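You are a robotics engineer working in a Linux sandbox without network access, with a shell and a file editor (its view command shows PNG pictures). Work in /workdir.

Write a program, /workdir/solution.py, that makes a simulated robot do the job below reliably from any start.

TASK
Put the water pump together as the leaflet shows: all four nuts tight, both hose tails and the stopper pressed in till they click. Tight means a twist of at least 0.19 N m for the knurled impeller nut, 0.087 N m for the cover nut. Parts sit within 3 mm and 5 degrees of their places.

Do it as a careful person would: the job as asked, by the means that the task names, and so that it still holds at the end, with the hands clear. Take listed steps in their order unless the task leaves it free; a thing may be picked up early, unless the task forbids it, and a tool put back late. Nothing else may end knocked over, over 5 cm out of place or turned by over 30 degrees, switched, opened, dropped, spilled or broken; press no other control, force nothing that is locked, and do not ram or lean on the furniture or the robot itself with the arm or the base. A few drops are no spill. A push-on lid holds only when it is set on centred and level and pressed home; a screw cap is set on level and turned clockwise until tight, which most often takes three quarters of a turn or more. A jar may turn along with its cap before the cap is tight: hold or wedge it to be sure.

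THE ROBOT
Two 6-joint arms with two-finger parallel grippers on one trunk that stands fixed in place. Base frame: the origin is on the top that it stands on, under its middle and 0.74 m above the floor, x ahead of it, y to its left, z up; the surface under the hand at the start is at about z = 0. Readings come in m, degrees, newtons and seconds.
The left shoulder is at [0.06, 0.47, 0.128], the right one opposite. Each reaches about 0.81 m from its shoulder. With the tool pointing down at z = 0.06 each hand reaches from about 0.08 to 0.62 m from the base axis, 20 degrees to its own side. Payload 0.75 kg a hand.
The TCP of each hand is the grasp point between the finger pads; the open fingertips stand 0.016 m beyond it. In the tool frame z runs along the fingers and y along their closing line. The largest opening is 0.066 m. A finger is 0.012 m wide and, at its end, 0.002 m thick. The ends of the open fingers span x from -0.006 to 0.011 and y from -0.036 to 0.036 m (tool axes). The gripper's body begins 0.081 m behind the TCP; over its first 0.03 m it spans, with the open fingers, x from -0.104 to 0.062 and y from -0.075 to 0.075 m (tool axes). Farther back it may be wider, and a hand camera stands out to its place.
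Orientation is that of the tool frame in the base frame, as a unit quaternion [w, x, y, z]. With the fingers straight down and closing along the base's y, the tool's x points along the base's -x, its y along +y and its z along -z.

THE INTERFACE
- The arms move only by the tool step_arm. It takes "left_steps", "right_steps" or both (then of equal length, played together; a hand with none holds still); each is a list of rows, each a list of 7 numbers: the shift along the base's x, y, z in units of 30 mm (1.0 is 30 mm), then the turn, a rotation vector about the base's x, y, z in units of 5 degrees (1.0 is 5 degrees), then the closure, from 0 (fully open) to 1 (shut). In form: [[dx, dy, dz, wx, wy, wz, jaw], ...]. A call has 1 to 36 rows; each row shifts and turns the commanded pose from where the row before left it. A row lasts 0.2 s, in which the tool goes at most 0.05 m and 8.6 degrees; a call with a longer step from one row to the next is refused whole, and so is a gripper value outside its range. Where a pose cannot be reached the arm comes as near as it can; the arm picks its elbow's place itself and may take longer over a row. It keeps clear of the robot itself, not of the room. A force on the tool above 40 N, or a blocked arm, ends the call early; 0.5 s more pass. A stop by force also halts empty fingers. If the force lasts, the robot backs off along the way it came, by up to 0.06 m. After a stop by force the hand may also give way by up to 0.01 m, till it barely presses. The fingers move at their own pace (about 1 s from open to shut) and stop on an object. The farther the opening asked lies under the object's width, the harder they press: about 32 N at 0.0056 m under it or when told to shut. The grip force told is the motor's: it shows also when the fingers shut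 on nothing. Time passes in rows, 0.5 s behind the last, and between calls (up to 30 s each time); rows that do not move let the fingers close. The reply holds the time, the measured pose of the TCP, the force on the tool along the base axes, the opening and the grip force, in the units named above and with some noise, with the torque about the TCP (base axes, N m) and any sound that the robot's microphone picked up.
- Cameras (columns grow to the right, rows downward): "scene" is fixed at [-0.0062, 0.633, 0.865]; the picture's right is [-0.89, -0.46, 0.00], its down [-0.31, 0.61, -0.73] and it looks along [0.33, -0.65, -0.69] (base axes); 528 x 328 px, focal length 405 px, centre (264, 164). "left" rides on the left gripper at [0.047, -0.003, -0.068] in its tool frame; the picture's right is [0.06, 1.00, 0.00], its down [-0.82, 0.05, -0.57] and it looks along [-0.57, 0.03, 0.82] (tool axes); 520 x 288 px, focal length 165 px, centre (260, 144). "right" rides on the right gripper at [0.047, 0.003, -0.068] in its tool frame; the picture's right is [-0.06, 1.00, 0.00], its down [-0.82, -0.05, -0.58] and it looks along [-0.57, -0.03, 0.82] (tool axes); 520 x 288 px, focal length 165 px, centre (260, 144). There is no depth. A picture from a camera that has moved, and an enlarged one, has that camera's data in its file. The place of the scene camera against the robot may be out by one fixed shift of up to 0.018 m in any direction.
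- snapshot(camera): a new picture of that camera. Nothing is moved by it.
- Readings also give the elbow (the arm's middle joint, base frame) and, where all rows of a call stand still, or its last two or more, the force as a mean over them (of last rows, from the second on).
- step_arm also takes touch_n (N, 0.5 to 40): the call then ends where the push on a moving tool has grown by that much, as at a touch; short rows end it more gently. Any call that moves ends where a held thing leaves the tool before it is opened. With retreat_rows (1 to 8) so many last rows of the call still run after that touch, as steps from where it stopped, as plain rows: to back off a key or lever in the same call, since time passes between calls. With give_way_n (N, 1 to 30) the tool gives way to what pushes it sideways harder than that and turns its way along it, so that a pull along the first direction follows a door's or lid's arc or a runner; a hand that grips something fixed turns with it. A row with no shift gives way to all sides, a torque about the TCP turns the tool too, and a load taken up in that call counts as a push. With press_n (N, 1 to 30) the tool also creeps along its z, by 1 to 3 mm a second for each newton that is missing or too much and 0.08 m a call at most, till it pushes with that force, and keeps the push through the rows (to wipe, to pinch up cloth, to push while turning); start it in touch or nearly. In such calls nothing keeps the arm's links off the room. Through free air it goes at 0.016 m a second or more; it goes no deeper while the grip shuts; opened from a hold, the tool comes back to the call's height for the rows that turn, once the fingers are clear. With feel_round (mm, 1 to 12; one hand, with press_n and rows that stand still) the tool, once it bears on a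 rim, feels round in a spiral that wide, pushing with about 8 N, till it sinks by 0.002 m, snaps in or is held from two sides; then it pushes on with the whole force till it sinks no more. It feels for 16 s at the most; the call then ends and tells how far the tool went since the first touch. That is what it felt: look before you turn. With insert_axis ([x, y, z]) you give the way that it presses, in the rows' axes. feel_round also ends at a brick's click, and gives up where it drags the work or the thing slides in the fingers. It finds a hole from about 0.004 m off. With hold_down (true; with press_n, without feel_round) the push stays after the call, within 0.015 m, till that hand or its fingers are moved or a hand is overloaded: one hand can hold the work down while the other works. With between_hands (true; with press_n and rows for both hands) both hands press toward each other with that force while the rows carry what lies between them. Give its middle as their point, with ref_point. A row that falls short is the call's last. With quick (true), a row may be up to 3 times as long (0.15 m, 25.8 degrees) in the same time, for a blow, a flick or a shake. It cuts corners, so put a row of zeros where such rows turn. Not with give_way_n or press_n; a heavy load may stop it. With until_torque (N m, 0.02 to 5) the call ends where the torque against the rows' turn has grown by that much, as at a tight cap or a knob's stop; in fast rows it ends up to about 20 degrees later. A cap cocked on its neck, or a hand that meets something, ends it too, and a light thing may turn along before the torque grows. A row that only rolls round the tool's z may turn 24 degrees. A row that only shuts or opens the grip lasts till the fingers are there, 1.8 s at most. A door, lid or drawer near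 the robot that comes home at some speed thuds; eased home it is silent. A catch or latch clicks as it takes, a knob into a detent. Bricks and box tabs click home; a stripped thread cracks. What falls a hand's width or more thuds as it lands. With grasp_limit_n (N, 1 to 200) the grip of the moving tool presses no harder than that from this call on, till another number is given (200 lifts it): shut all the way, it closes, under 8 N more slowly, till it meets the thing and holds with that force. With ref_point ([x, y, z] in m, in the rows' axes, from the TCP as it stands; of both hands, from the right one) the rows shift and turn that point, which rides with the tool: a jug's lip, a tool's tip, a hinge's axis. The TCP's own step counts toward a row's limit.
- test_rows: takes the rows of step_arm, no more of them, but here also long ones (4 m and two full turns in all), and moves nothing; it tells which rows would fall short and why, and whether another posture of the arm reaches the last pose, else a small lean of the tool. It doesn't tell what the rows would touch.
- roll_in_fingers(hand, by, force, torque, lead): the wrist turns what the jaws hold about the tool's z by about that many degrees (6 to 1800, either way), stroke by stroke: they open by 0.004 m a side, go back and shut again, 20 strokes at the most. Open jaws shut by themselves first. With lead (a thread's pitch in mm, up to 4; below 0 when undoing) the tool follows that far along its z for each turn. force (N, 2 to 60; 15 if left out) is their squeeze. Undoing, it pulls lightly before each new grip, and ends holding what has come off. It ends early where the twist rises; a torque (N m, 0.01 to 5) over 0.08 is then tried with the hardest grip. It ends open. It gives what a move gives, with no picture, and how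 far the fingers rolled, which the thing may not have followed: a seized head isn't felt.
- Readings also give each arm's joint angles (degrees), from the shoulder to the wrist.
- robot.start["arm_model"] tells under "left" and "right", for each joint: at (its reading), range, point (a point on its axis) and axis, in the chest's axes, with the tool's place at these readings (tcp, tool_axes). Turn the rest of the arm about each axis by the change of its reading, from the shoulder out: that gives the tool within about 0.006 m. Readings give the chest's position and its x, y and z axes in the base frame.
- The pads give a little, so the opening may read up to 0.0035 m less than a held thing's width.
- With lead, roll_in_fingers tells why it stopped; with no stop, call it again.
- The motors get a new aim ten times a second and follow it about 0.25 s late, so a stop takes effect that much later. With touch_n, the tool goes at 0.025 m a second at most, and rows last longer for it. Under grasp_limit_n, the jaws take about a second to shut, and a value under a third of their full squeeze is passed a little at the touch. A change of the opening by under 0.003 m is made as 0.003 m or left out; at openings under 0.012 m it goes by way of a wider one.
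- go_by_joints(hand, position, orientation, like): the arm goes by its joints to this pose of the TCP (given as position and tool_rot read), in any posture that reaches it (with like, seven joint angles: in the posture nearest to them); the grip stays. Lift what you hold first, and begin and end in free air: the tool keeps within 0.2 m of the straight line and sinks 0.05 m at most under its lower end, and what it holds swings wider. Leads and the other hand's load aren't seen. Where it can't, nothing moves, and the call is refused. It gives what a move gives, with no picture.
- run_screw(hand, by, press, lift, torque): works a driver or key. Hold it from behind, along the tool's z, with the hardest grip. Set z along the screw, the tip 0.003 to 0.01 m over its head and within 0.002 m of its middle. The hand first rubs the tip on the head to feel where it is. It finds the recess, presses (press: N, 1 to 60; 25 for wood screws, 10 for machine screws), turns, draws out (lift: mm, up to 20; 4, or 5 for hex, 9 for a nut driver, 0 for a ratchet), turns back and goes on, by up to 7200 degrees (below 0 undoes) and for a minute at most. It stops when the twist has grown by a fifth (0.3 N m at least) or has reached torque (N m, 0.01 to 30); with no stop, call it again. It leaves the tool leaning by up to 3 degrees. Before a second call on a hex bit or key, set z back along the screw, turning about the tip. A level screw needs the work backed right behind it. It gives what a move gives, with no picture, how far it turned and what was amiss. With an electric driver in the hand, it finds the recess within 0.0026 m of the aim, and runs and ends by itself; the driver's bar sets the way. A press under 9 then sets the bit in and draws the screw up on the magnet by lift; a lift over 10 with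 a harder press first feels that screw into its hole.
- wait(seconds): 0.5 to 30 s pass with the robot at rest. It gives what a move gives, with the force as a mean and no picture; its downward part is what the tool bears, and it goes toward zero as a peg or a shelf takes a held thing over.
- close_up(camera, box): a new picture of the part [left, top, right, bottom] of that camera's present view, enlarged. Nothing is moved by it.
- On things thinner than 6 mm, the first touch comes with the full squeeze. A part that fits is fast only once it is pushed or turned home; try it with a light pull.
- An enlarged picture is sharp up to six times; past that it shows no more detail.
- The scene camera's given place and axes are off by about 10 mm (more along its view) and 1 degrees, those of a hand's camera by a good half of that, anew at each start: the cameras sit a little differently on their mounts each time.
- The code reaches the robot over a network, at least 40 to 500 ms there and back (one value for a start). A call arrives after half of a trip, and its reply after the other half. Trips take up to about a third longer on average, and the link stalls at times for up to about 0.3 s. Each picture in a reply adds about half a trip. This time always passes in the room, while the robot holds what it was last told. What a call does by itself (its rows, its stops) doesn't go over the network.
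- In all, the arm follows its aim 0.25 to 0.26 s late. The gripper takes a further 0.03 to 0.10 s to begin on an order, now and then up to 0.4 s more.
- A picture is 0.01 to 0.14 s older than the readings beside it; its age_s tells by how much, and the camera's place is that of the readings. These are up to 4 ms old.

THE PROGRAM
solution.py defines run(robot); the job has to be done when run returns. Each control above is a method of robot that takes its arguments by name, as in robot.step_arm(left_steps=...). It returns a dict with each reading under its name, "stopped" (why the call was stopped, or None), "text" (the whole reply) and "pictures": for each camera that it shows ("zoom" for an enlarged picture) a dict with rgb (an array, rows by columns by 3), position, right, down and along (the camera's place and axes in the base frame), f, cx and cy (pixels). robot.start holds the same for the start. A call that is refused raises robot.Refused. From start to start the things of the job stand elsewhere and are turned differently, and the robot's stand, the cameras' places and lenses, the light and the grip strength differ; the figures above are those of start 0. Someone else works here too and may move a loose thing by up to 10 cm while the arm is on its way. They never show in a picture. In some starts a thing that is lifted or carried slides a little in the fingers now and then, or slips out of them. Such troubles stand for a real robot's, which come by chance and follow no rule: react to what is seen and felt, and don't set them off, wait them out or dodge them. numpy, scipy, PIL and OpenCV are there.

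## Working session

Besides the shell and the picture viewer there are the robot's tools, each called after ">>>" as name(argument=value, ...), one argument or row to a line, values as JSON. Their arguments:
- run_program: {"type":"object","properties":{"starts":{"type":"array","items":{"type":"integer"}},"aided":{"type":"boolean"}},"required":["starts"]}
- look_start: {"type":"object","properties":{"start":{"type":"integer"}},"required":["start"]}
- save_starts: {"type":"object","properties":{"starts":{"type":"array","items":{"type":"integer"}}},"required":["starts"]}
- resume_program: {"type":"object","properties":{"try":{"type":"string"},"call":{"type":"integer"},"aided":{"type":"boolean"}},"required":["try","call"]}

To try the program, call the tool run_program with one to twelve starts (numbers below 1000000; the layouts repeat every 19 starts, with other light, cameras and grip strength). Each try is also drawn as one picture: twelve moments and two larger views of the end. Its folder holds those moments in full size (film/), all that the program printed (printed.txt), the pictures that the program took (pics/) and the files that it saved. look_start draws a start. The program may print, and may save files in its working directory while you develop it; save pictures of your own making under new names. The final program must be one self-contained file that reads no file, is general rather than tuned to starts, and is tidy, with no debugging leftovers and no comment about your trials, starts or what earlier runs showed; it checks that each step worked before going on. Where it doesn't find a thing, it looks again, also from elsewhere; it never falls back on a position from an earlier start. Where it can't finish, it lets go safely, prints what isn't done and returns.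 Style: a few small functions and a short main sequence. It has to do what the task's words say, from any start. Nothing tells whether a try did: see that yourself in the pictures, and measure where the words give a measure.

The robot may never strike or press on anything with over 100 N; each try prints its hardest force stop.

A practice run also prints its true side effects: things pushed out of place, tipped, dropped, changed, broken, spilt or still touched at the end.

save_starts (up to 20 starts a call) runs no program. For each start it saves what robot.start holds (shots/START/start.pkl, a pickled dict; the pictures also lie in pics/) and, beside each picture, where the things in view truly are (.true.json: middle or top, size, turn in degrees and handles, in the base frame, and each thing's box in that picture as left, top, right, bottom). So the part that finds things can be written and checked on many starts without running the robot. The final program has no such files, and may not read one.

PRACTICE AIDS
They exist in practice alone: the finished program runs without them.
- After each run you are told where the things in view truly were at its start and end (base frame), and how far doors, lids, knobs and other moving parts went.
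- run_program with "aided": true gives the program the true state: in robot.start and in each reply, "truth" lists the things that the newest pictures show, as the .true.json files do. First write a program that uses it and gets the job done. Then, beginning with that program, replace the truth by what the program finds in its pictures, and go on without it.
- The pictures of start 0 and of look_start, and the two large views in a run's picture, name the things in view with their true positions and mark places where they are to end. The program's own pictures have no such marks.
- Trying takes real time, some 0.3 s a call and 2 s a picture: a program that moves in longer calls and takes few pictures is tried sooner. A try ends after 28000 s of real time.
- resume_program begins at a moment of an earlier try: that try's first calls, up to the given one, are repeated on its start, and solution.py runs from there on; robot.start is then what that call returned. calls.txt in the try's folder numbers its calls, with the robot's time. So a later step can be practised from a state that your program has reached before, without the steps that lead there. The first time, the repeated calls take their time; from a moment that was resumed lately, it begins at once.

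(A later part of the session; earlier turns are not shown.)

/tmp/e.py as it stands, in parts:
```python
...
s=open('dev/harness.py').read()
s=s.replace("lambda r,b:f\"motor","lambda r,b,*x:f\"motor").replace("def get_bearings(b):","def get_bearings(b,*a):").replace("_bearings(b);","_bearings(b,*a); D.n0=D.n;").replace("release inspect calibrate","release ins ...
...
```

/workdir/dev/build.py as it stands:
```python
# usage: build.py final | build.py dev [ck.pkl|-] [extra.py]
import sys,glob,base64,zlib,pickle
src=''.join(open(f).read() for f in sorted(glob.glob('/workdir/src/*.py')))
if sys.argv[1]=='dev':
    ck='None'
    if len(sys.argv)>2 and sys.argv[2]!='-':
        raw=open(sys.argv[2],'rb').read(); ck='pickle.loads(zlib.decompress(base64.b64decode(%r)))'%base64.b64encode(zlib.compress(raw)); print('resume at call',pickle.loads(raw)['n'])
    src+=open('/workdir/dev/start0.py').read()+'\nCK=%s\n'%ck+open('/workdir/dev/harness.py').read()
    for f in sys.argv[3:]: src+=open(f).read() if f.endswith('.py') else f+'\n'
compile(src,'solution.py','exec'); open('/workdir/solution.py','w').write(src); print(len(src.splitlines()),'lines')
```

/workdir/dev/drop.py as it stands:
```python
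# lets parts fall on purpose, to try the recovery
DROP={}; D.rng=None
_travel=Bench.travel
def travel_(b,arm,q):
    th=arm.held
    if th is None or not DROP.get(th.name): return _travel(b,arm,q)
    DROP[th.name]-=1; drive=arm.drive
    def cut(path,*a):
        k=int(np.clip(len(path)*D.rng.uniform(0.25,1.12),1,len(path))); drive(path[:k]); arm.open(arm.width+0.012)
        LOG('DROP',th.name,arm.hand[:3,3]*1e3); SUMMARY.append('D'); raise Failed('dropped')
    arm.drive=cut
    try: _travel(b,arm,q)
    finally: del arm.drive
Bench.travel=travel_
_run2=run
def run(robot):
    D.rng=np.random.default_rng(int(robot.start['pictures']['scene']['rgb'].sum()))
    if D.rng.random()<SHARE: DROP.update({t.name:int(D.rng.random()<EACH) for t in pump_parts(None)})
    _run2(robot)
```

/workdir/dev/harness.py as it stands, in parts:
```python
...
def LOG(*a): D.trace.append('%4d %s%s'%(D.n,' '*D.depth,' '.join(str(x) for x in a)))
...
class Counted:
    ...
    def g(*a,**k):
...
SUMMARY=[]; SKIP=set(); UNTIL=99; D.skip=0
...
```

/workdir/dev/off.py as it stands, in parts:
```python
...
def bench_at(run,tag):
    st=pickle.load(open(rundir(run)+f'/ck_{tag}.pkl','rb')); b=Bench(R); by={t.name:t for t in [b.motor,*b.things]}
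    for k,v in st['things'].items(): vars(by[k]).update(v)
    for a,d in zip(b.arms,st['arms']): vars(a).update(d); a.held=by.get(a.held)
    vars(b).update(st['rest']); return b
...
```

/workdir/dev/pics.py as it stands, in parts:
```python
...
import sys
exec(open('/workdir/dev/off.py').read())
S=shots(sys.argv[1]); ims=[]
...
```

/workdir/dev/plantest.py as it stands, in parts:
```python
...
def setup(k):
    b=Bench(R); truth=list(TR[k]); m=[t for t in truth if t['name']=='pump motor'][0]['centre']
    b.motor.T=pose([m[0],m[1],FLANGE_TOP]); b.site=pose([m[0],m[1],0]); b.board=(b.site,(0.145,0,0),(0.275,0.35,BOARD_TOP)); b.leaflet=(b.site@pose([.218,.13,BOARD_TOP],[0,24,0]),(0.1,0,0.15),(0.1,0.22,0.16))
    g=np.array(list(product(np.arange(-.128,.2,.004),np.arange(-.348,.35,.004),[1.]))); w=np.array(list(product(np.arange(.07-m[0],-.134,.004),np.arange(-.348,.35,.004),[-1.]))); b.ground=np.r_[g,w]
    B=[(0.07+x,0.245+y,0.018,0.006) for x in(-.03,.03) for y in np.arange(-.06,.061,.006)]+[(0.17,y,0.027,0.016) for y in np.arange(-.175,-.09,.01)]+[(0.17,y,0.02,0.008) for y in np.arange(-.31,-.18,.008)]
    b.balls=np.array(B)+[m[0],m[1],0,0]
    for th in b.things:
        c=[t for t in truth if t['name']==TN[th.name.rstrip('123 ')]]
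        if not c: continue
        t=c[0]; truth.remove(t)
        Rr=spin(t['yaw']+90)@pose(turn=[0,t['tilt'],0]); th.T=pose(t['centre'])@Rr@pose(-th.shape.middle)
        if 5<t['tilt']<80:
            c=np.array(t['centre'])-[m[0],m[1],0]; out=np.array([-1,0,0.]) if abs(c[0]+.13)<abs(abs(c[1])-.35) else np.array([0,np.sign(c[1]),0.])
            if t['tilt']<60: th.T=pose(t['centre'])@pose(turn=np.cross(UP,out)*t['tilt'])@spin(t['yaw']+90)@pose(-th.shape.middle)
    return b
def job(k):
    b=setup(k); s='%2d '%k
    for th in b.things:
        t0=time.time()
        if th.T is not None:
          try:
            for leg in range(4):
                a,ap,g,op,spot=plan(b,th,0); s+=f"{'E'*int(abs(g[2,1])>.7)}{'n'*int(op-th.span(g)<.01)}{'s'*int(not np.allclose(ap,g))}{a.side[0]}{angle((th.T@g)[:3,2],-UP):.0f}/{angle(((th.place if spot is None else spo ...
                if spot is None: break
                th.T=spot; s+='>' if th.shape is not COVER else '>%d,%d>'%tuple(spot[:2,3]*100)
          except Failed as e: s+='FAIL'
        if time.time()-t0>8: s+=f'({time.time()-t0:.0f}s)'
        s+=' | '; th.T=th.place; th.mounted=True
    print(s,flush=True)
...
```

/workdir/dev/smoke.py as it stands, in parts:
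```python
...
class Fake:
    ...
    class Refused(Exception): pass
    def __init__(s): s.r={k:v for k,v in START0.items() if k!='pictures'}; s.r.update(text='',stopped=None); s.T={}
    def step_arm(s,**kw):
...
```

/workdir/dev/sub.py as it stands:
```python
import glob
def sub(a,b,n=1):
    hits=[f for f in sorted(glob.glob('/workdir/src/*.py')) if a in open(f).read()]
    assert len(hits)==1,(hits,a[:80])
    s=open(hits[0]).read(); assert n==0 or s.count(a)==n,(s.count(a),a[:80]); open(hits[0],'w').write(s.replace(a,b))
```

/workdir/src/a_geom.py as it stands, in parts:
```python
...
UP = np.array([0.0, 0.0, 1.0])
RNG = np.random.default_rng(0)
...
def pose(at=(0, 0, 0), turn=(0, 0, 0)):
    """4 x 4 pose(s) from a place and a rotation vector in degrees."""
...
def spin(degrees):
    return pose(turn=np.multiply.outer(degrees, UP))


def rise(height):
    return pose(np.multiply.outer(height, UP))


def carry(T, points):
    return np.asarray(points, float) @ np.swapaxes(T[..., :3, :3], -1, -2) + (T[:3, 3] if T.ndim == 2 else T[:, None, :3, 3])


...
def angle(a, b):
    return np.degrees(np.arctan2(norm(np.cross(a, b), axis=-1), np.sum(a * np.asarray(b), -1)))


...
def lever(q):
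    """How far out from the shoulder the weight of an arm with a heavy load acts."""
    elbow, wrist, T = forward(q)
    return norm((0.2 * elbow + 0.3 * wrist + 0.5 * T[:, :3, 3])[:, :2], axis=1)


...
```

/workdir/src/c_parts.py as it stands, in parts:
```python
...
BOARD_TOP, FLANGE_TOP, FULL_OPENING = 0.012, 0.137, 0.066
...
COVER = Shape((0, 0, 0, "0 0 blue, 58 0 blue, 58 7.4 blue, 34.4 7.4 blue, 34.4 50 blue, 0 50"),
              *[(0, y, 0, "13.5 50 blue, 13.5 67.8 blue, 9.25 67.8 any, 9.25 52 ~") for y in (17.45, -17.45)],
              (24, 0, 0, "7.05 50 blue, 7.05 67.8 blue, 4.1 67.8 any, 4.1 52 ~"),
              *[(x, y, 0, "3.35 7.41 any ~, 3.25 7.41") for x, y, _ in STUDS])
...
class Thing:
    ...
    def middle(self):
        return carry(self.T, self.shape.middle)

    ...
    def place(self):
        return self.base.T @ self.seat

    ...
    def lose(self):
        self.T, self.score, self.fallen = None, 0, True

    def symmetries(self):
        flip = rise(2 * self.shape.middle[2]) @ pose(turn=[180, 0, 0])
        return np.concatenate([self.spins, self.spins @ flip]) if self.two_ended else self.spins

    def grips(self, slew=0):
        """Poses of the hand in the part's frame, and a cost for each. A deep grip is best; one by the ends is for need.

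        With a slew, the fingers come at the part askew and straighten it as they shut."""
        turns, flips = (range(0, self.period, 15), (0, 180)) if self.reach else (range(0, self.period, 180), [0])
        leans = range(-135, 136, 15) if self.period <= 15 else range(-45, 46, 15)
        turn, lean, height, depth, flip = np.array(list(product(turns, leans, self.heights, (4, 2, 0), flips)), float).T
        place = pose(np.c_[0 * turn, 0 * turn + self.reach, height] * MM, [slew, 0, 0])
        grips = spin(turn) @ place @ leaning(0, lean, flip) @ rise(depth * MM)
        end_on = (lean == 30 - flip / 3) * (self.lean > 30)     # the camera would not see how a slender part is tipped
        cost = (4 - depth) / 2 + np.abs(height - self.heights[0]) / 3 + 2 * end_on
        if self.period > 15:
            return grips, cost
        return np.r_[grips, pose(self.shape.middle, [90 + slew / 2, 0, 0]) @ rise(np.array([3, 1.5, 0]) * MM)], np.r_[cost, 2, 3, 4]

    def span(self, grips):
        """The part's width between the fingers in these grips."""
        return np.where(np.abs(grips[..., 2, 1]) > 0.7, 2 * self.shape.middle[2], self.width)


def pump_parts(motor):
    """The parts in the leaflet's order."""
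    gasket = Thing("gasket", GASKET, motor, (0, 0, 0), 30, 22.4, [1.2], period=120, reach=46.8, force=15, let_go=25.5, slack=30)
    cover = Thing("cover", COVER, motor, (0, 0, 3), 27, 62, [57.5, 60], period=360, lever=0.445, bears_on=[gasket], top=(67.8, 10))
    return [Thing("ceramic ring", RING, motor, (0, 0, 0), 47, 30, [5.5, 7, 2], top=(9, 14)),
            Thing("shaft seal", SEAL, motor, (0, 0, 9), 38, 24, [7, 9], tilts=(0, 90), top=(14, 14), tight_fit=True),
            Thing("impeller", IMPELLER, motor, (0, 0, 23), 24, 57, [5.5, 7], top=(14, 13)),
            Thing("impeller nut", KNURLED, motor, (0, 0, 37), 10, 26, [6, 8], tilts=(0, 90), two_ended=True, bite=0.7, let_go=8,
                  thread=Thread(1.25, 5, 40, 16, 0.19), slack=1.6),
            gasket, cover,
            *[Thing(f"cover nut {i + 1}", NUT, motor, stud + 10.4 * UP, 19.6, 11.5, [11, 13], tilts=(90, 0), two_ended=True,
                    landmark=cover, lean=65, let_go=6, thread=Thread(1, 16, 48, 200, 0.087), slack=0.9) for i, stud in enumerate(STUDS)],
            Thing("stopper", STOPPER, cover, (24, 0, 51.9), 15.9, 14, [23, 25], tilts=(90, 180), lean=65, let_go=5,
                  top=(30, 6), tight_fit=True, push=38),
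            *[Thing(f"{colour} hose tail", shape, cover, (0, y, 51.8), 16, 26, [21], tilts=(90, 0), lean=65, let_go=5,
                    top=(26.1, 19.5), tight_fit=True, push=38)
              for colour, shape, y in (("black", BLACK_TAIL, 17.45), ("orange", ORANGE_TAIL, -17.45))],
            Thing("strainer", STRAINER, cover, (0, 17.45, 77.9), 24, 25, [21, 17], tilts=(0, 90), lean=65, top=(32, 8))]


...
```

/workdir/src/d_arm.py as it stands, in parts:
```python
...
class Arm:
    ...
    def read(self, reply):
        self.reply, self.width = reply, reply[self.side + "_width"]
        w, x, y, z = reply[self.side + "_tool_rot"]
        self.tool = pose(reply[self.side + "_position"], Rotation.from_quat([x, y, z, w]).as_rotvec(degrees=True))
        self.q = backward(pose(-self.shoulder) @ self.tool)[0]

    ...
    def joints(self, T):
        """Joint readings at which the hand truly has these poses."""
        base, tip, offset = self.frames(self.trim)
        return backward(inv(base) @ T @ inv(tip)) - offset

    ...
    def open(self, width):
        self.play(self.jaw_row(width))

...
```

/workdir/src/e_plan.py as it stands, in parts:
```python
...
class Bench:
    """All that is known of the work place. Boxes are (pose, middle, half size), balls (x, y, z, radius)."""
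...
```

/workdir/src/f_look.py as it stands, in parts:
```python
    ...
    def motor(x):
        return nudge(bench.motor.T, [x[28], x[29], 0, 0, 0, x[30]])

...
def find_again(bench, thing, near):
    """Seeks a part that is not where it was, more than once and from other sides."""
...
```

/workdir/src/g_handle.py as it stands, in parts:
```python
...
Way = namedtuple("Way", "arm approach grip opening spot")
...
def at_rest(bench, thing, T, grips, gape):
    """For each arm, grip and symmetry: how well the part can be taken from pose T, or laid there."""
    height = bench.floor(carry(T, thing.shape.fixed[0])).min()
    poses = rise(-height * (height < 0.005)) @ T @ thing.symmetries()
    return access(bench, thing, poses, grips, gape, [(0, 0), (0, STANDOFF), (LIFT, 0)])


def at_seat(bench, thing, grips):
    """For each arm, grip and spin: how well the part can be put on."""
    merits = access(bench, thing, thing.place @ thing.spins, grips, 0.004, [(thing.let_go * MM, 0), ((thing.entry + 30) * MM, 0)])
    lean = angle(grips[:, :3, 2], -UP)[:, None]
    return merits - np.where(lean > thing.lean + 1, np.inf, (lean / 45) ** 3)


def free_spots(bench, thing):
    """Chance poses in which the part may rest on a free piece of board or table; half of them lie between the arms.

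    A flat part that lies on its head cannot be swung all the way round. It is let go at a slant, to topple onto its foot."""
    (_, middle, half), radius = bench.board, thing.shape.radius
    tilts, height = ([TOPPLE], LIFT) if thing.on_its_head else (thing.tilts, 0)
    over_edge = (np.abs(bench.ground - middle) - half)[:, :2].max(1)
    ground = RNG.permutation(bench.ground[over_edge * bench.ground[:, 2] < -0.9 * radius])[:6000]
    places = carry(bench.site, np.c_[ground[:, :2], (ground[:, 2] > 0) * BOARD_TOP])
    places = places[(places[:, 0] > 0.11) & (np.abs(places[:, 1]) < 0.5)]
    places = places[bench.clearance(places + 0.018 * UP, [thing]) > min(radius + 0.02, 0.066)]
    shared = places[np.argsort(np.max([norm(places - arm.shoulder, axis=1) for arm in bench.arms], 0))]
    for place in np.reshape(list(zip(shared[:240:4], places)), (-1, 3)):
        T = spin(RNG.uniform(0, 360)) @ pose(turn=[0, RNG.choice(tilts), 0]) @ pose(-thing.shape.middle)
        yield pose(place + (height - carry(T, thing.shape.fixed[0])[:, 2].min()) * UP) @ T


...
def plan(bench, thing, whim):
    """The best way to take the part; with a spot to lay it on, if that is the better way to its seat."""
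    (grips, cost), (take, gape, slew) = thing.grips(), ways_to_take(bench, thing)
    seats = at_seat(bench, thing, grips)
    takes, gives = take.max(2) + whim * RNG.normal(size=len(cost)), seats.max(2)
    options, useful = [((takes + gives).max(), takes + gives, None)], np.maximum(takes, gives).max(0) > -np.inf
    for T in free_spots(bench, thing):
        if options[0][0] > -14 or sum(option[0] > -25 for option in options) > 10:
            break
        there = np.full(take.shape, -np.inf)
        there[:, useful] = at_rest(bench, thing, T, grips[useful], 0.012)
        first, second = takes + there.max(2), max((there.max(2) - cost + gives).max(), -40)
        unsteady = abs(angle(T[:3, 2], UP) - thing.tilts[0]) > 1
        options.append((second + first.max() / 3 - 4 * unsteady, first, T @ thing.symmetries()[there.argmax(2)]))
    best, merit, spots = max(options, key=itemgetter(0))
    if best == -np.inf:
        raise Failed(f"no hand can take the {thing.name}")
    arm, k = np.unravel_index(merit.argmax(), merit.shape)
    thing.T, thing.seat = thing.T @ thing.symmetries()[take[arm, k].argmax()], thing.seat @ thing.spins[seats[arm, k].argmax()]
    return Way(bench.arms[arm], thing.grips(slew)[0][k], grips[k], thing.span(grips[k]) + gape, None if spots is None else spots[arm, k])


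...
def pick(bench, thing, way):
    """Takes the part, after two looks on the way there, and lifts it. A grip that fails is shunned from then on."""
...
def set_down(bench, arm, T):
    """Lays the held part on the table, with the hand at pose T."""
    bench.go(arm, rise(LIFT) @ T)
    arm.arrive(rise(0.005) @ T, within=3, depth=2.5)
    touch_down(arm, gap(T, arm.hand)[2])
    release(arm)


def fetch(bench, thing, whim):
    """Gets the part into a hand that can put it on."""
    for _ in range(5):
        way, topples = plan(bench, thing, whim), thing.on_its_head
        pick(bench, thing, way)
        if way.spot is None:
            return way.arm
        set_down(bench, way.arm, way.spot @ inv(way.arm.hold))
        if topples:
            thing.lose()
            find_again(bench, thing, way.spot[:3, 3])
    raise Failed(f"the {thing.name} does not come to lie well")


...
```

```bash
cd /workdir && cat > /tmp/e2.py <<'E'
exec(open('/workdir/dev/sub.py').read())
sub("(lean == 30 - flip / 3)","(lean == flip / 3 - 30)")
exec(open('/workdir/dev/off.py').read())
b=Bench(R); th=b.things[6]; g,c=th.grips(); cam=carry(g,[[.045,0,-.084]])[:,0]-g[:,:3,3]; print(np.c_[angle(cam,UP),c][:84][::12], np.c_[angle(cam,UP),c][1:84][::12])
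E
python3 /tmp/e2.py; sed -i "s|if spot is None: break|if th.shape is COVER: s+='[%.3f %.3f]'%(lever(a.joints(th.T@g))[0],lever(a.joints((th.place if spot is None else spot)@g))[0])\n                if spot is None: break|" dev/plantest.py; time OMP_NUM_THREADS=1 python3 dev/plantest.py
```

```text
[[106.82   0.  ]
 [ 76.82   0.  ]
 [ 46.82   0.  ]
 [ 16.82   0.  ]
 [ 13.18   0.  ]
 [ 43.18   0.  ]
 [ 73.18   0.  ]] [[106.82   1.  ]
 [ 76.82   1.  ]
 [ 46.82   1.  ]
 [ 16.82   1.  ]
 [ 13.18   1.  ]
 [ 43.18   1.  ]
 [ 73.18   1.  ]]
 1 l0/0 | l15/15 | l15/15 | l15/15 | l0/0 | r0/0[0.294 0.405]>13,-1>l15/15[0.418 0.426] | r30/60 | r30/60 |  | Er0/15>r30/60 | l33/60 | r30/60 | l30/30 | 
 2 r15/15 | r15/15 | r30/30 | r0/0 | r30/30 | r10/0[0.246 0.357] | r30/60 | l30/60 |  | Er45/0>r45/45 | r20/0>l45/45 | r30/60 | r30/60 | 
 3 l15/15 | l0/0 | l15/15 | l15/15 | l0/0 | r0/0[0.316 0.396]>13,-2>l15/15[0.430 0.426] | l30/60 | l45/45 | r45/45 | r30/60 | l45/45 | l33/60 | l15/15 | 
 0 r15/15 | r15/15 | r15/15 | r0/0 | r30/30 | r0/0[0.257 0.360] | l45/45>r0/0(9s) | r45/45 | r0/0>r45/45(13s) | r45/45 | r15/0>r45/45 | Er15/0>r45/45 | r15/15 | 
 5 l15/15 | l30/30 | l16/30 | l15/15 | l0/0 | r11/0[0.279 0.430]>13,1>l15/15[0.401 0.426] | r30/60 | r30/60 | r45/45 | r45/45 | l30/60 | Esl45/15>l45/45 | l15/15 | 
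 4 l12/15 | l15/15 | l8/15 | l15/15 | l0/0 | r30/30[0.254 0.456] | l45/45 | r45/45 | r45/45 | r15/15>r45/45 | r0/0>r45/45 | Er30/0>r45/45 | l30/30 | 
 6 l15/15 | l15/15 | l4/15 | l45/45>l15/15(18s) | l0/0 | r15/15[0.132 0.449] | l45/45 | r45/45 | r45/45 | r15/15>r45/45(11s) | r33/60 | l21/21>r45/45(12s) | l30/30 | 
 7 l0/0 | l15/15 | l15/15 | r15/15 | l0/0 | r15/15[0.249 0.430] | r45/45 | nr45/45>l15/15(29s) | r45/45 | r45/45 | r15/15>r45/45(8s) | r33/60 | l30/60 | 
 9 l0/0 | l20/15 | l15/15 | l30/30 | l0/0 | r10/0[0.277 0.428]>13,1>l0/0[0.412 0.357] | l45/45 | r45/45>l15/15 | sl45/45 | sl45/45>r30/60 | r30/60 | r30/60 | l15/15 | 
 8 l24/30 | l15/15 | l15/15 | l15/15 | l0/0 | r28/30[0.307 0.437] | r45/45 | r45/45 |  | r0/0>r45/45 | r15/0>r45/45 | r45/45 | r15/0>r45/45 | 
10 r0/0 | l30/30 | l30/30 | r15/15 | l15/15 | r15/15[0.241 0.426] | l30/60 | l30/60 | r45/45 | r45/45 | r45/45 | r0/0>r45/45 | l30/30 | 
11 r15/15 | l15/15 | l8/15 | r15/15 | l0/0 | r30/30[0.216 0.437] | r45/45 | r15/0>r45/45(18s) | r15/0>r45/45(10s) | r30/60 | r30/60 | r30/60 | l15/15 | 
12 l30/30 | r30/30 | l10/30 | l45/45>r0/0(14s) | l0/0 | r15/15[0.236 0.402] | r30/60 | r45/45 |  | r45/45 | r21/15>r45/45(8s) |  | l30/30 | 
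14 l15/15 | l0/0 | l16/30 | l15/15 | l0/0 | r0/0[0.324 0.363]>22,-8>l15/15[0.502 0.257]>21,19>l15/15[0.257 0.401](8s) | r45/45 | l30/60 | l45/45 | r30/60 | l45/45 | l33/60 | l15/15 | 
13 r15/15 | l0/0 | l15/15 | l15/15 | l0/0 | r0/0[0.340 0.339]>22,-10>l45/45[0.487 0.288]>22,19>l15/15[0.273 0.401] | r30/60 | r30/60 | r45/45 | r45/45 | Er15/15>r45/45(9s) | r45/45 | l15/15 | 
16 l0/0 | l15/15 | l9/15 | l15/15 | l0/0 | r11/0[0.194 0.412]>13,0>l15/15[0.411 0.426] | l45/45 | r30/60 | r45/45 | r0/0>r45/45 | l15/15>l45/45 | r33/60 | l28/60 | 
15 l30/30 | l30/30 | l30/30 | l30/30 | l15/15 | r15/15[0.208 0.423] | r45/45 |  |  | r30/60 | r46/30 | l45/45>r45/45(17s) | r30/30 | 
17 r15/15 | l8/30 | l15/15 | l15/15 | l0/0 | r30/30[0.190 0.437] | l45/45 | l45/45 | r30/60 | r45/45 | r30/60 | l30/30>l30/60(14s) | r30/30 | 
18 l15/15 | l15/15 | l15/15 | sl15/0>l60/30(18s) | l0/0 | r30/30[0.269 0.437] | Er0/0>r45/45(11s) | r45/45 |  | r45/45 | r33/60 | l30/60 | r30/30 | 
real	3m49.885s
user	7m3.568s
sys	0m0.898s
```

```bash
cd /workdir && cat > /tmp/t8.py <<'E'
__name__='x'
exec(open('dev/plantest.py').read())
for k in (13,14,1,5,16,3,9):
    b=setup(k)
    for t in b.things[:5]: t.T=t.place; t.mounted=True
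    th=b.things[5]; g,c=th.grips(); s=at_seat(b,th,g)
    print(k,np.round(b.motor.T[:2,3]*1e3),np.round(th.middle*1e3),s.max((1,2)))
    if k in (13,1,3):
      for i in np.argsort(-s[1,:,0])[:18:6]: print('  R',angle(g[i,:3,2],-UP).round(),s[1,i,0].round(1),lever(b.arms[1].joints(th.place@g[i])),b.arms[1].joints(th.place@g[i]))
    P=np.array([T[:2,3] for T in free_spots(b,th)]); print((P[:16:2]*1e3).round().astype(int).tolist())
E
OMP_NUM_THREADS=1 python3 /tmp/t8.py; grep -h "plan cover [0-9]" runs/04[67]_*/trace.txt | cut -c1-100 | head -30
```

```text
13 [280.  50.] [ 350. -205.   46.] [-1.18  -inf]
  R 45.0 -inf [0.48] [[ 54.45  71.22   0.    46.97 128.09  78.15]]
  R 30.0 -inf [0.48] [[ 57.74  67.75   0.    31.12 125.09  73.05]]
  R 15.0 -inf [0.48] [[ 61.93  65.12   0.    15.47 121.12  69.23]]
[[212, -90], [228, -90], [216, -98], [224, -102], [216, -110], [212, -118], [216, -122], [212, -130]]
14 [280.  50.] [ 346. -222.   46.] [-1.18  -inf]
[[232, -90], [232, -94], [244, -94], [252, -94], [268, -90], [252, -98], [280, -90], [244, -106]]
1 [330.  50.] [ 316. -238.   46.] [-1.25  -inf]
  R 45.0 -inf [0.48] [[ 50.96  72.01   0.    45.75 129.94  74.48]]
  R 30.0 -inf [0.48] [[ 53.97  68.63   0.    30.04 126.11  68.79]]
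  R 15.0 -inf [0.49] [[ 57.81  66.02   0.    14.84 121.23  64.73]]
[[134, -2], [134, -14], [138, -22], [130, -42], [130, -46], [126, -54], [138, -62], [130, -66]]
5 [330.  50.] [ 360. -312.   44.] [-1.25  -inf]
[[134, 2], [138, 6], [138, 14], [134, -22], [134, 30], [130, 38], [126, -46], [138, -50]]
16 [330.  50.] [ 189. -250.   45.] [-1.25  -inf]
[[134, -2], [138, 6], [134, 18], [138, -26], [138, -34], [130, -42], [134, -46], [138, -50]]
3 [330.  50.] [ 370. -271.   46.] [-1.25  -inf]
  R 45.0 -inf [0.48] [[ 50.96  72.01   0.    45.75 129.94  74.48]]
  R 30.0 -inf [0.48] [[ 53.97  68.63   0.    30.04 126.11  68.79]]
  R 15.0 -inf [0.49] [[ 57.81  66.02   0.    14.84 121.23  64.73]]
[[134, 2], [134, 6], [138, -10], [138, -18], [134, -26], [138, 34], [138, -38], [134, -42]]
9 [330. 150.] [ 294. -219.   43.] [-0.99  -inf]
[[134, -2], [138, 6], [138, 10], [138, 18], [134, 30], [138, 34], [130, 42], [138, 42]]
 224 plan cover 0 right lean 10/0 tip [-0.  0. 56.] open 74
 228 plan cover 0 right lean 0/0 tip [-0.  0. 56.] open 74 RELAY [134.1   6.4   0. ]
 253 plan cover 0 left lean 15/15 tip [ 1.  -0.  56.1] open 74
 252 plan cover 0 right lean 30/30 tip [ 2.  -0.  56.5] open 74
 256 plan cover 0 right lean 11/0 tip [-0.  0. 56.] open 74 RELAY [138.6   0.6   0. ]
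 275 plan cover 0 left lean 15/15 tip [ 1.   0.  56.1] open 74
 293 plan cover 0.333 left lean 15/15 tip [ 1.  -0.  56.1] open 74
 232 plan cover 0 right lean 15/15 tip [ 1.  -0.  56.1] open 74
 244 plan cover 0 right lean 15/15 tip [-1.   0.  56.1] open 74 RELAY [ 76.4 120.6   0. ]
 258 plan cover 0 right lean 11/0 tip [ 0.  0. 56.] open 74 RELAY [132.4  41.2   0. ]
 287 plan cover 0 left lean 16/15 tip [ 1.  -0.  56.1] open 74
 626 plan cover 0 right lean 15/15 tip [ 1.   0.  53.6] open 74
 650 plan cover 0.333 right lean 15/15 tip [ 1.  -0.  53.6] open 74
 599 plan cover 0 right lean 30/30 tip [ 2. -0. 54.] open 74
1081 plan cover 0 right lean 15/15 tip [ 1.   0.  53.6] open 74
1107 plan cover 0.333 right lean 15/15 tip [ 1.   0.  53.6] open 74
 506 plan cover 0 right lean 0/0 tip [ 0.   0.  53.5] open 74 RELAY [ 218.7 -109.    12. ]
 532 plan cover 0 left lean 16/15 tip [ 1.  -0.  53.6] open 74 RELAY [241.2 226.9  12. ]
 704 plan cover 0 right lean 0/0 tip [-0.   0.  53.5] open 74 RELAY [ 242.5 -106.3   12. ]
 730 plan cover 0.333 right lean 7/0 tip [ 0.   0.  53.5] open 74 RELAY [ 258.8 -119.4   12. ]
 754 plan cover 0.333 left lean 30/30 tip [ 1.  -0.  55.8] open 74 RELAY [375.1 482.3   0. ]
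 779 plan cover 0.333 left lean 15/15 tip [ 1.  -0.  53.6] open 74
 522 plan cover 0 right lean 15/15 tip [ 1.  -0.  53.6] open 74
 800 plan cover 0 right lean 18/15 tip [-1.   0.  53.6] open 74 RELAY [133.5  53.2   0. ]
 832 plan cover 0.333 left lean 15/15 tip [ 1.   0.  53.6] open 74
 672 plan cover 0 right lean 30/30 tip [ 2. -0. 54.] open 74
 521 plan cover 0 right lean 30/30 tip [ 2. -0. 54.] open 74
 546 plan cover 0.333 right lean 30/30 tip [ 2.  0. 54.] open 74
 621 plan cover 0 right lean 0/0 tip [ 0.   0.  53.5] open 74
 489 plan cover 0 right lean 0/0 tip [ 0.   0.  53.5] open 74 RELAY [126.7 -58.7   0. ]
```

```bash
cd /workdir && cat > /tmp/e3.py <<'E'
exec(open('/workdir/dev/sub.py').read())
sub('''    ground = RNG.permutation(bench.ground[over_edge * bench.ground[:, 2] < -0.9 * radius])[:6000]
''','''    level = np.where(bench.ground[:, 2] > 0, over_edge < -min(0.9 * radius, 0.025), over_edge > 0.9 * radius)
    ground = RNG.permutation(bench.ground[level])[:6000]
''')
sub('''        first, second = takes + there.max(2), max((there.max(2) - cost + gives).max(), -40)
''','''        first, second = takes + there.max(2), (there.max(2) - cost + gives.clip(gives.max(1, keepdims=True) - 16)).max()
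''')
E
python3 /tmp/e3.py; time OMP_NUM_THREADS=1 python3 dev/plantest.py 13 14 9 18
```

```text
14 l15/15 | l0/0 | l16/30 | l15/15 | l0/0 | r0/0[0.326 0.361]>24,-9>l45/45[0.499 0.222]>22,24>l15/15[0.242 0.401](8s) | r45/45 | l30/60 | l45/45 | r30/60 | l45/45 | l33/60 | l15/15 | 
13 r15/15 | l0/0 | l15/15 | l15/15 | l0/0 | r0/0[0.337 0.326]>18,-11>l30/30[0.488 0.392] | r30/60 | r30/60 | r45/45 | r45/45 | Er15/0>l45/45 | r45/45 | l15/15 | 
 9 l0/0 | l20/15 | l15/15 | l30/30 | l0/0 | r10/0[0.277 0.418]>13,0>l0/0[0.422 0.357] | l45/45 | r45/45>l15/15 | sl45/45 | sl45/45>l45/45 | r30/60 | r30/60 | l15/15 | 
18 l15/15 | l15/15 | l15/15 | sr15/0>r60/30(20s) | l0/0 | r30/30[0.269 0.437] | Er0/0>r45/45(12s) | r45/45 |  | r45/45 | r33/60 | l30/60 | r30/30 | 
real	0m57.994s
user	1m25.703s
sys	0m0.287s
```

```bash
cd /workdir && cat > /tmp/e4.py <<'E'
exec(open('/workdir/dev/sub.py').read())
sub('''    level = np.where(bench.ground[:, 2] > 0, over_edge < -min(0.9 * radius, 0.025), over_edge > 0.9 * radius)
    ground = RNG.permutation(bench.ground[level])[:6000]
    places = carry(bench.site, np.c_[ground[:, :2], (ground[:, 2] > 0) * BOARD_TOP])
''','''    steady = (over_edge * bench.ground[:, 2] < -0.9 * radius) | (thing.shape is COVER)     # the cover may lie across the edge
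    places = carry(bench.site, RNG.permutation(np.c_[bench.ground[:, :2], (over_edge < 0.9 * radius) * BOARD_TOP][steady])[:6000])
''')
sub("- 16)).max()\n","- 16)).max(initial=-60)\n")
sub("way, topples = plan(bench, thing, whim), thing.on_its_head","way, settles = plan(bench, thing, whim), thing.on_its_head or thing.shape is COVER")
sub("        if topples:","        if settles:")
E
python3 /tmp/e4.py; sed -i 's/np.arange(.07-m\[0\],-.134,.004)/np.arange(.07-m[0],-.130,.004)/' dev/plantest.py; time OMP_NUM_THREADS=1 python3 dev/plantest.py 13 14; cat > /tmp/t9.py <<'E'
exec(open('/workdir/dev/off.py').read())
for st in ('89','90','96'):
    b=bench_at(st,'5'); th=b.things[5]; print(st,b.motor.T[:2,3])
    for leg in range(3):
        a,ap,g,op,spot=plan(b,th,0); print('  ',a.side,angle((th.T@g)[:3,2],-UP).round(),lever(a.joints(th.T@g)),lever(a.joints((th.place if spot is None else spot)@g)),None if spot is None else spot[:3,3]*1e3)
        if spot is None: break
        th.T=spot
for i in (0,2):
    b=bench_at('91','0'); th=b.things[i]; th.T=th.T@rise(2*th.shape.middle[2])@pose(turn=[180,0,0])
    a,ap,g,op,spot=plan(b,th,0); print(th.name,a.side,angle((th.T@g)[:3,2],-UP).round(),angle((spot@g)[:3,2],-UP).round(),spot[:3,3],angle(spot[:3,2],UP),g[:3,3])
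E
time OMP_NUM_THREADS=1 python3 /tmp/t9.py
```

```text
14 l15/15 | l0/0 | l16/30 | l15/15 | l0/0 | r15/15[0.335 0.438]>13,4>l15/15[0.350 0.403] | r45/45 | l30/60 | l45/45 | r30/60 | l45/45 | l33/60 | l15/15 | 
13 r15/15 | l0/0 | l15/15 | l15/15 | l0/0 | r15/15[0.321 0.450]>12,5>l0/0[0.365 0.413] | r30/60 | r30/60 | r45/45 | r45/45 | r15/0>r45/45 | r45/45 | l15/15 | 
89 [0.28 0.05]
   right 15.0 [0.36] [0.45] [131.64  55.77  12.  ]
   left 0.0 [0.37] [0.41] None
90 [0.29 0.05]
   right 0.0 [0.33] [0.37] [137.7 -48.8  12. ]
   left 15.0 [0.45] [0.4] None
96 [0.33 0.05]
   right 0.0 [0.29] [0.39] [162.43 -32.95  12.  ]
   left 15.0 [0.43] [0.42] None
ceramic ring left 45.0 76.0 [0.29 0.28 0.06] 59.99999999999999 [0. 0. 0.]
impeller left 44.0 75.0 [0.28 0.19 0.07] 59.999999999999986 [0.   0.   0.01]
real	0m16.042s
user	0m27.563s
sys	0m0.165s

real	0m21.539s
user	0m21.024s
sys	0m0.250s
```

```bash
cd /workdir && cat >> dev/drop.py <<'E'
FLIP=set(); _fetch=fetch
def fetch(b,th,whim):
    if th.name in FLIP:
        FLIP.remove(th.name); SUMMARY.append('F'); LOG('FLIP'); DROP[th.name]=0
        grips,cost=th.grips(); take=at_rest(b,th,th.T,grips,0.012)-cost[:,None]
        for T in free_spots(b,th):
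            T=pose(carry(T,th.shape.middle)+[0,0,0.055])@spin(RNG.uniform(0,360))@pose(turn=[0,120,0])@pose(-th.shape.middle)
            there=at_rest(b,th,T,grips,0.012); m=take.max(2)+there.max(2)
            if m.max()>-30: break
        if m.max()>-30:
            a,k=np.unravel_index(m.argmax(),m.shape); th.T=th.T@th.symmetries()[take[a,k].argmax()]
            arm=b.arms[a]; pick(b,th,Way(arm,grips[k],grips[k],th.span(grips[k])+0.012,None)); spot=T@th.symmetries()[there[a,k].argmax()]
            set_down(b,arm,spot@inv(arm.hold)); th.lose(); find_again(b,th,spot[:3,3])
    return _fetch(b,th,whim)
_run3=run
def run(robot):
    r=np.random.default_rng(int(robot.start['pictures']['scene']['rgb'].sum())+1)
    if r.random()<FLIPS: FLIP.update(['ceramic ring','shaft seal','impeller'])
    _run3(robot)
FLIPS=0
E
sed -i 's/uniform(0.25,1.12)/uniform(0.15,0.9)/' dev/drop.py
python3 dev/build.py dev - dev/drop.py "SHARE,EACH,FLIPS=0.3,0.25,0.3" && (OMP_NUM_THREADS=1 timeout 560 python3 dev/smoke.py 39 | tail -5); ls runs/002_start1/pics runs/003_start0/pics | head -30
```

```text
1904 lines
runs/002_start1/pics:
000_scene.pngTraceback (most recent call last):
  File "/workdir/dev/smoke.py", line 23, in <module>
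    if th.T is not None: G['install'](B,th,(Failed,))
                         ~~~~~~~~~~~~^^^^^^^^^^^^^^^^
  File "<string>", line 1850, in install
  File "<string>", line 1697, in install
  File "<string>", line 1897, in fetch
  File "<string>", line 1788, in g
  File "<string>", line 1439, in fetch
  File "<string>", line 1788, in g
  File "<string>", line 1248, in find_again
  File "<string>", line 1788, in g
  File "<string>", line 1209, in sweep
  File "<string>", line 1188, in tiles
  File "<string>", line 903, in look_down
  File "<string>", line 1761, in view_
  File "<string>", line 753, in view
  File "<string>", line 1743, in __getattr__
AttributeError: 'Fake' object has no attribute 'close_up'
ls: cannot access 'runs/003_start0/pics': No such file or directory
```

```bash
cd /workdir && cat dev/smoke.py | cut -c1-220; find /workdir /tmp -iname "*leaf*" | head
```

```text
# offline smoke test: a fake robot that follows its commands; perception is stubbed
import runpy,os,sys
os.chdir('/tmp'); G={'__name__':'sol'}; exec(open('/workdir/solution.py').read(),G); globals().update(G)
st=pickle.load(open('/workdir/runs/044_start%s/ck_0.pkl'%sys.argv[1],'rb'))
class Fake:
    start=START0
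    class Refused(Exception): pass
    def __init__(s): s.r={k:v for k,v in START0.items() if k!='pictures'}; s.r.update(text='',stopped=None); s.T={}
    def step_arm(s,**kw):
        side='left' if 'left_steps' in kw else 'right'; a=B.arms[side=='right']; rows=np.array(kw[side+'_steps']); assert len(rows)<=36
        T=pose(a.shoulder)@forward(a.aim)[2][0]; x,y,z,w=Rotation.from_matrix(T[:3,:3]).as_quat()
        s.r[side+'_position']=T[:3,3]; s.r[side+'_tool_rot']=[w,x,y,z]; s.r[side+'_torque']=[0,0,.5]
        s.r[side+'_width']=(1-rows[-1,6])*.066 if rows[-1,6]<1 else float(CUR[0].span(inv(a.hand)@CUR[0].T if 0 else inv(CUR[0].T)@a.hand))-.001
        s.r[side+'_force']=[0,0,39 if sys._getframe(1) and any(f.name=='press' for f in traceback.extract_stack()) else 0]
        return dict(s.r)
    def go_by_joints(s,**kw): return dict(s.r)
B=Bench(Counted(Fake(),START0)); restore(B,st); CUR=[None]; D.n0=D.n
G['sight']=lambda b,a,th,*x:(th.T,.9)
def sos(b,a,th): th.T=th.place@rise(.0005)
G['see_on_seat']=sos
for th in B.things:
    CUR[0]=th
    if th.T is not None: G['install'](B,th,(Failed,))
print(SUMMARY); print('\n'.join(l for l in D.trace if '!!' in l or '_plan' in l))
/workdir/runs/003_start0/leaf.png
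/workdir/runs/003_start0/leafs.pngfind: ‘/tmp/bash_tool_6ce38081-f076-4222-88c1-4d695eb8a12e’: Permission denied
find: ‘/tmp/line_io_timeout_responses/own’: Permission denied
```

```bash
cd /workdir && sed -i "s/^G\['see_on_seat'\]=sos/G['see_on_seat']=sos; Thing.lose=lambda s:None/" dev/smoke.py && (OMP_NUM_THREADS=1 timeout 560 python3 dev/smoke.py 39 | tail -14)
```

```text
['0:p1', '1:p1P1', '2:p1', '3:p1s1', '4:p1', '5:k2p1', '6:p1s1', '7:s1!1', '8:s1!1', '9:k2p1P1', '10:p1P1', '11:P1!1', '12:p1']
 231   press_plan shaft seal left lean 0
 277   stroke_plan impeller nut left lean 0 stroke 40
 371   stroke_plan cover nut 1 left lean 15 stroke 48
 396   !! check_hold Failed('the cover nut 2 is not in the fingers')
 405   stroke_plan cover nut 2 left lean 20 stroke 48
 429   !! check_hold Failed('the cover nut 3 is not in the fingers')
 437   stroke_plan cover nut 3 right lean 20 stroke 48
 487   press_plan stopper left lean 16
 515   press_plan black hose tail left lean 0
 533   !! check_hold Failed('the orange hose tail is not in the fingers')
 539   press_plan orange hose tail left lean 16
```

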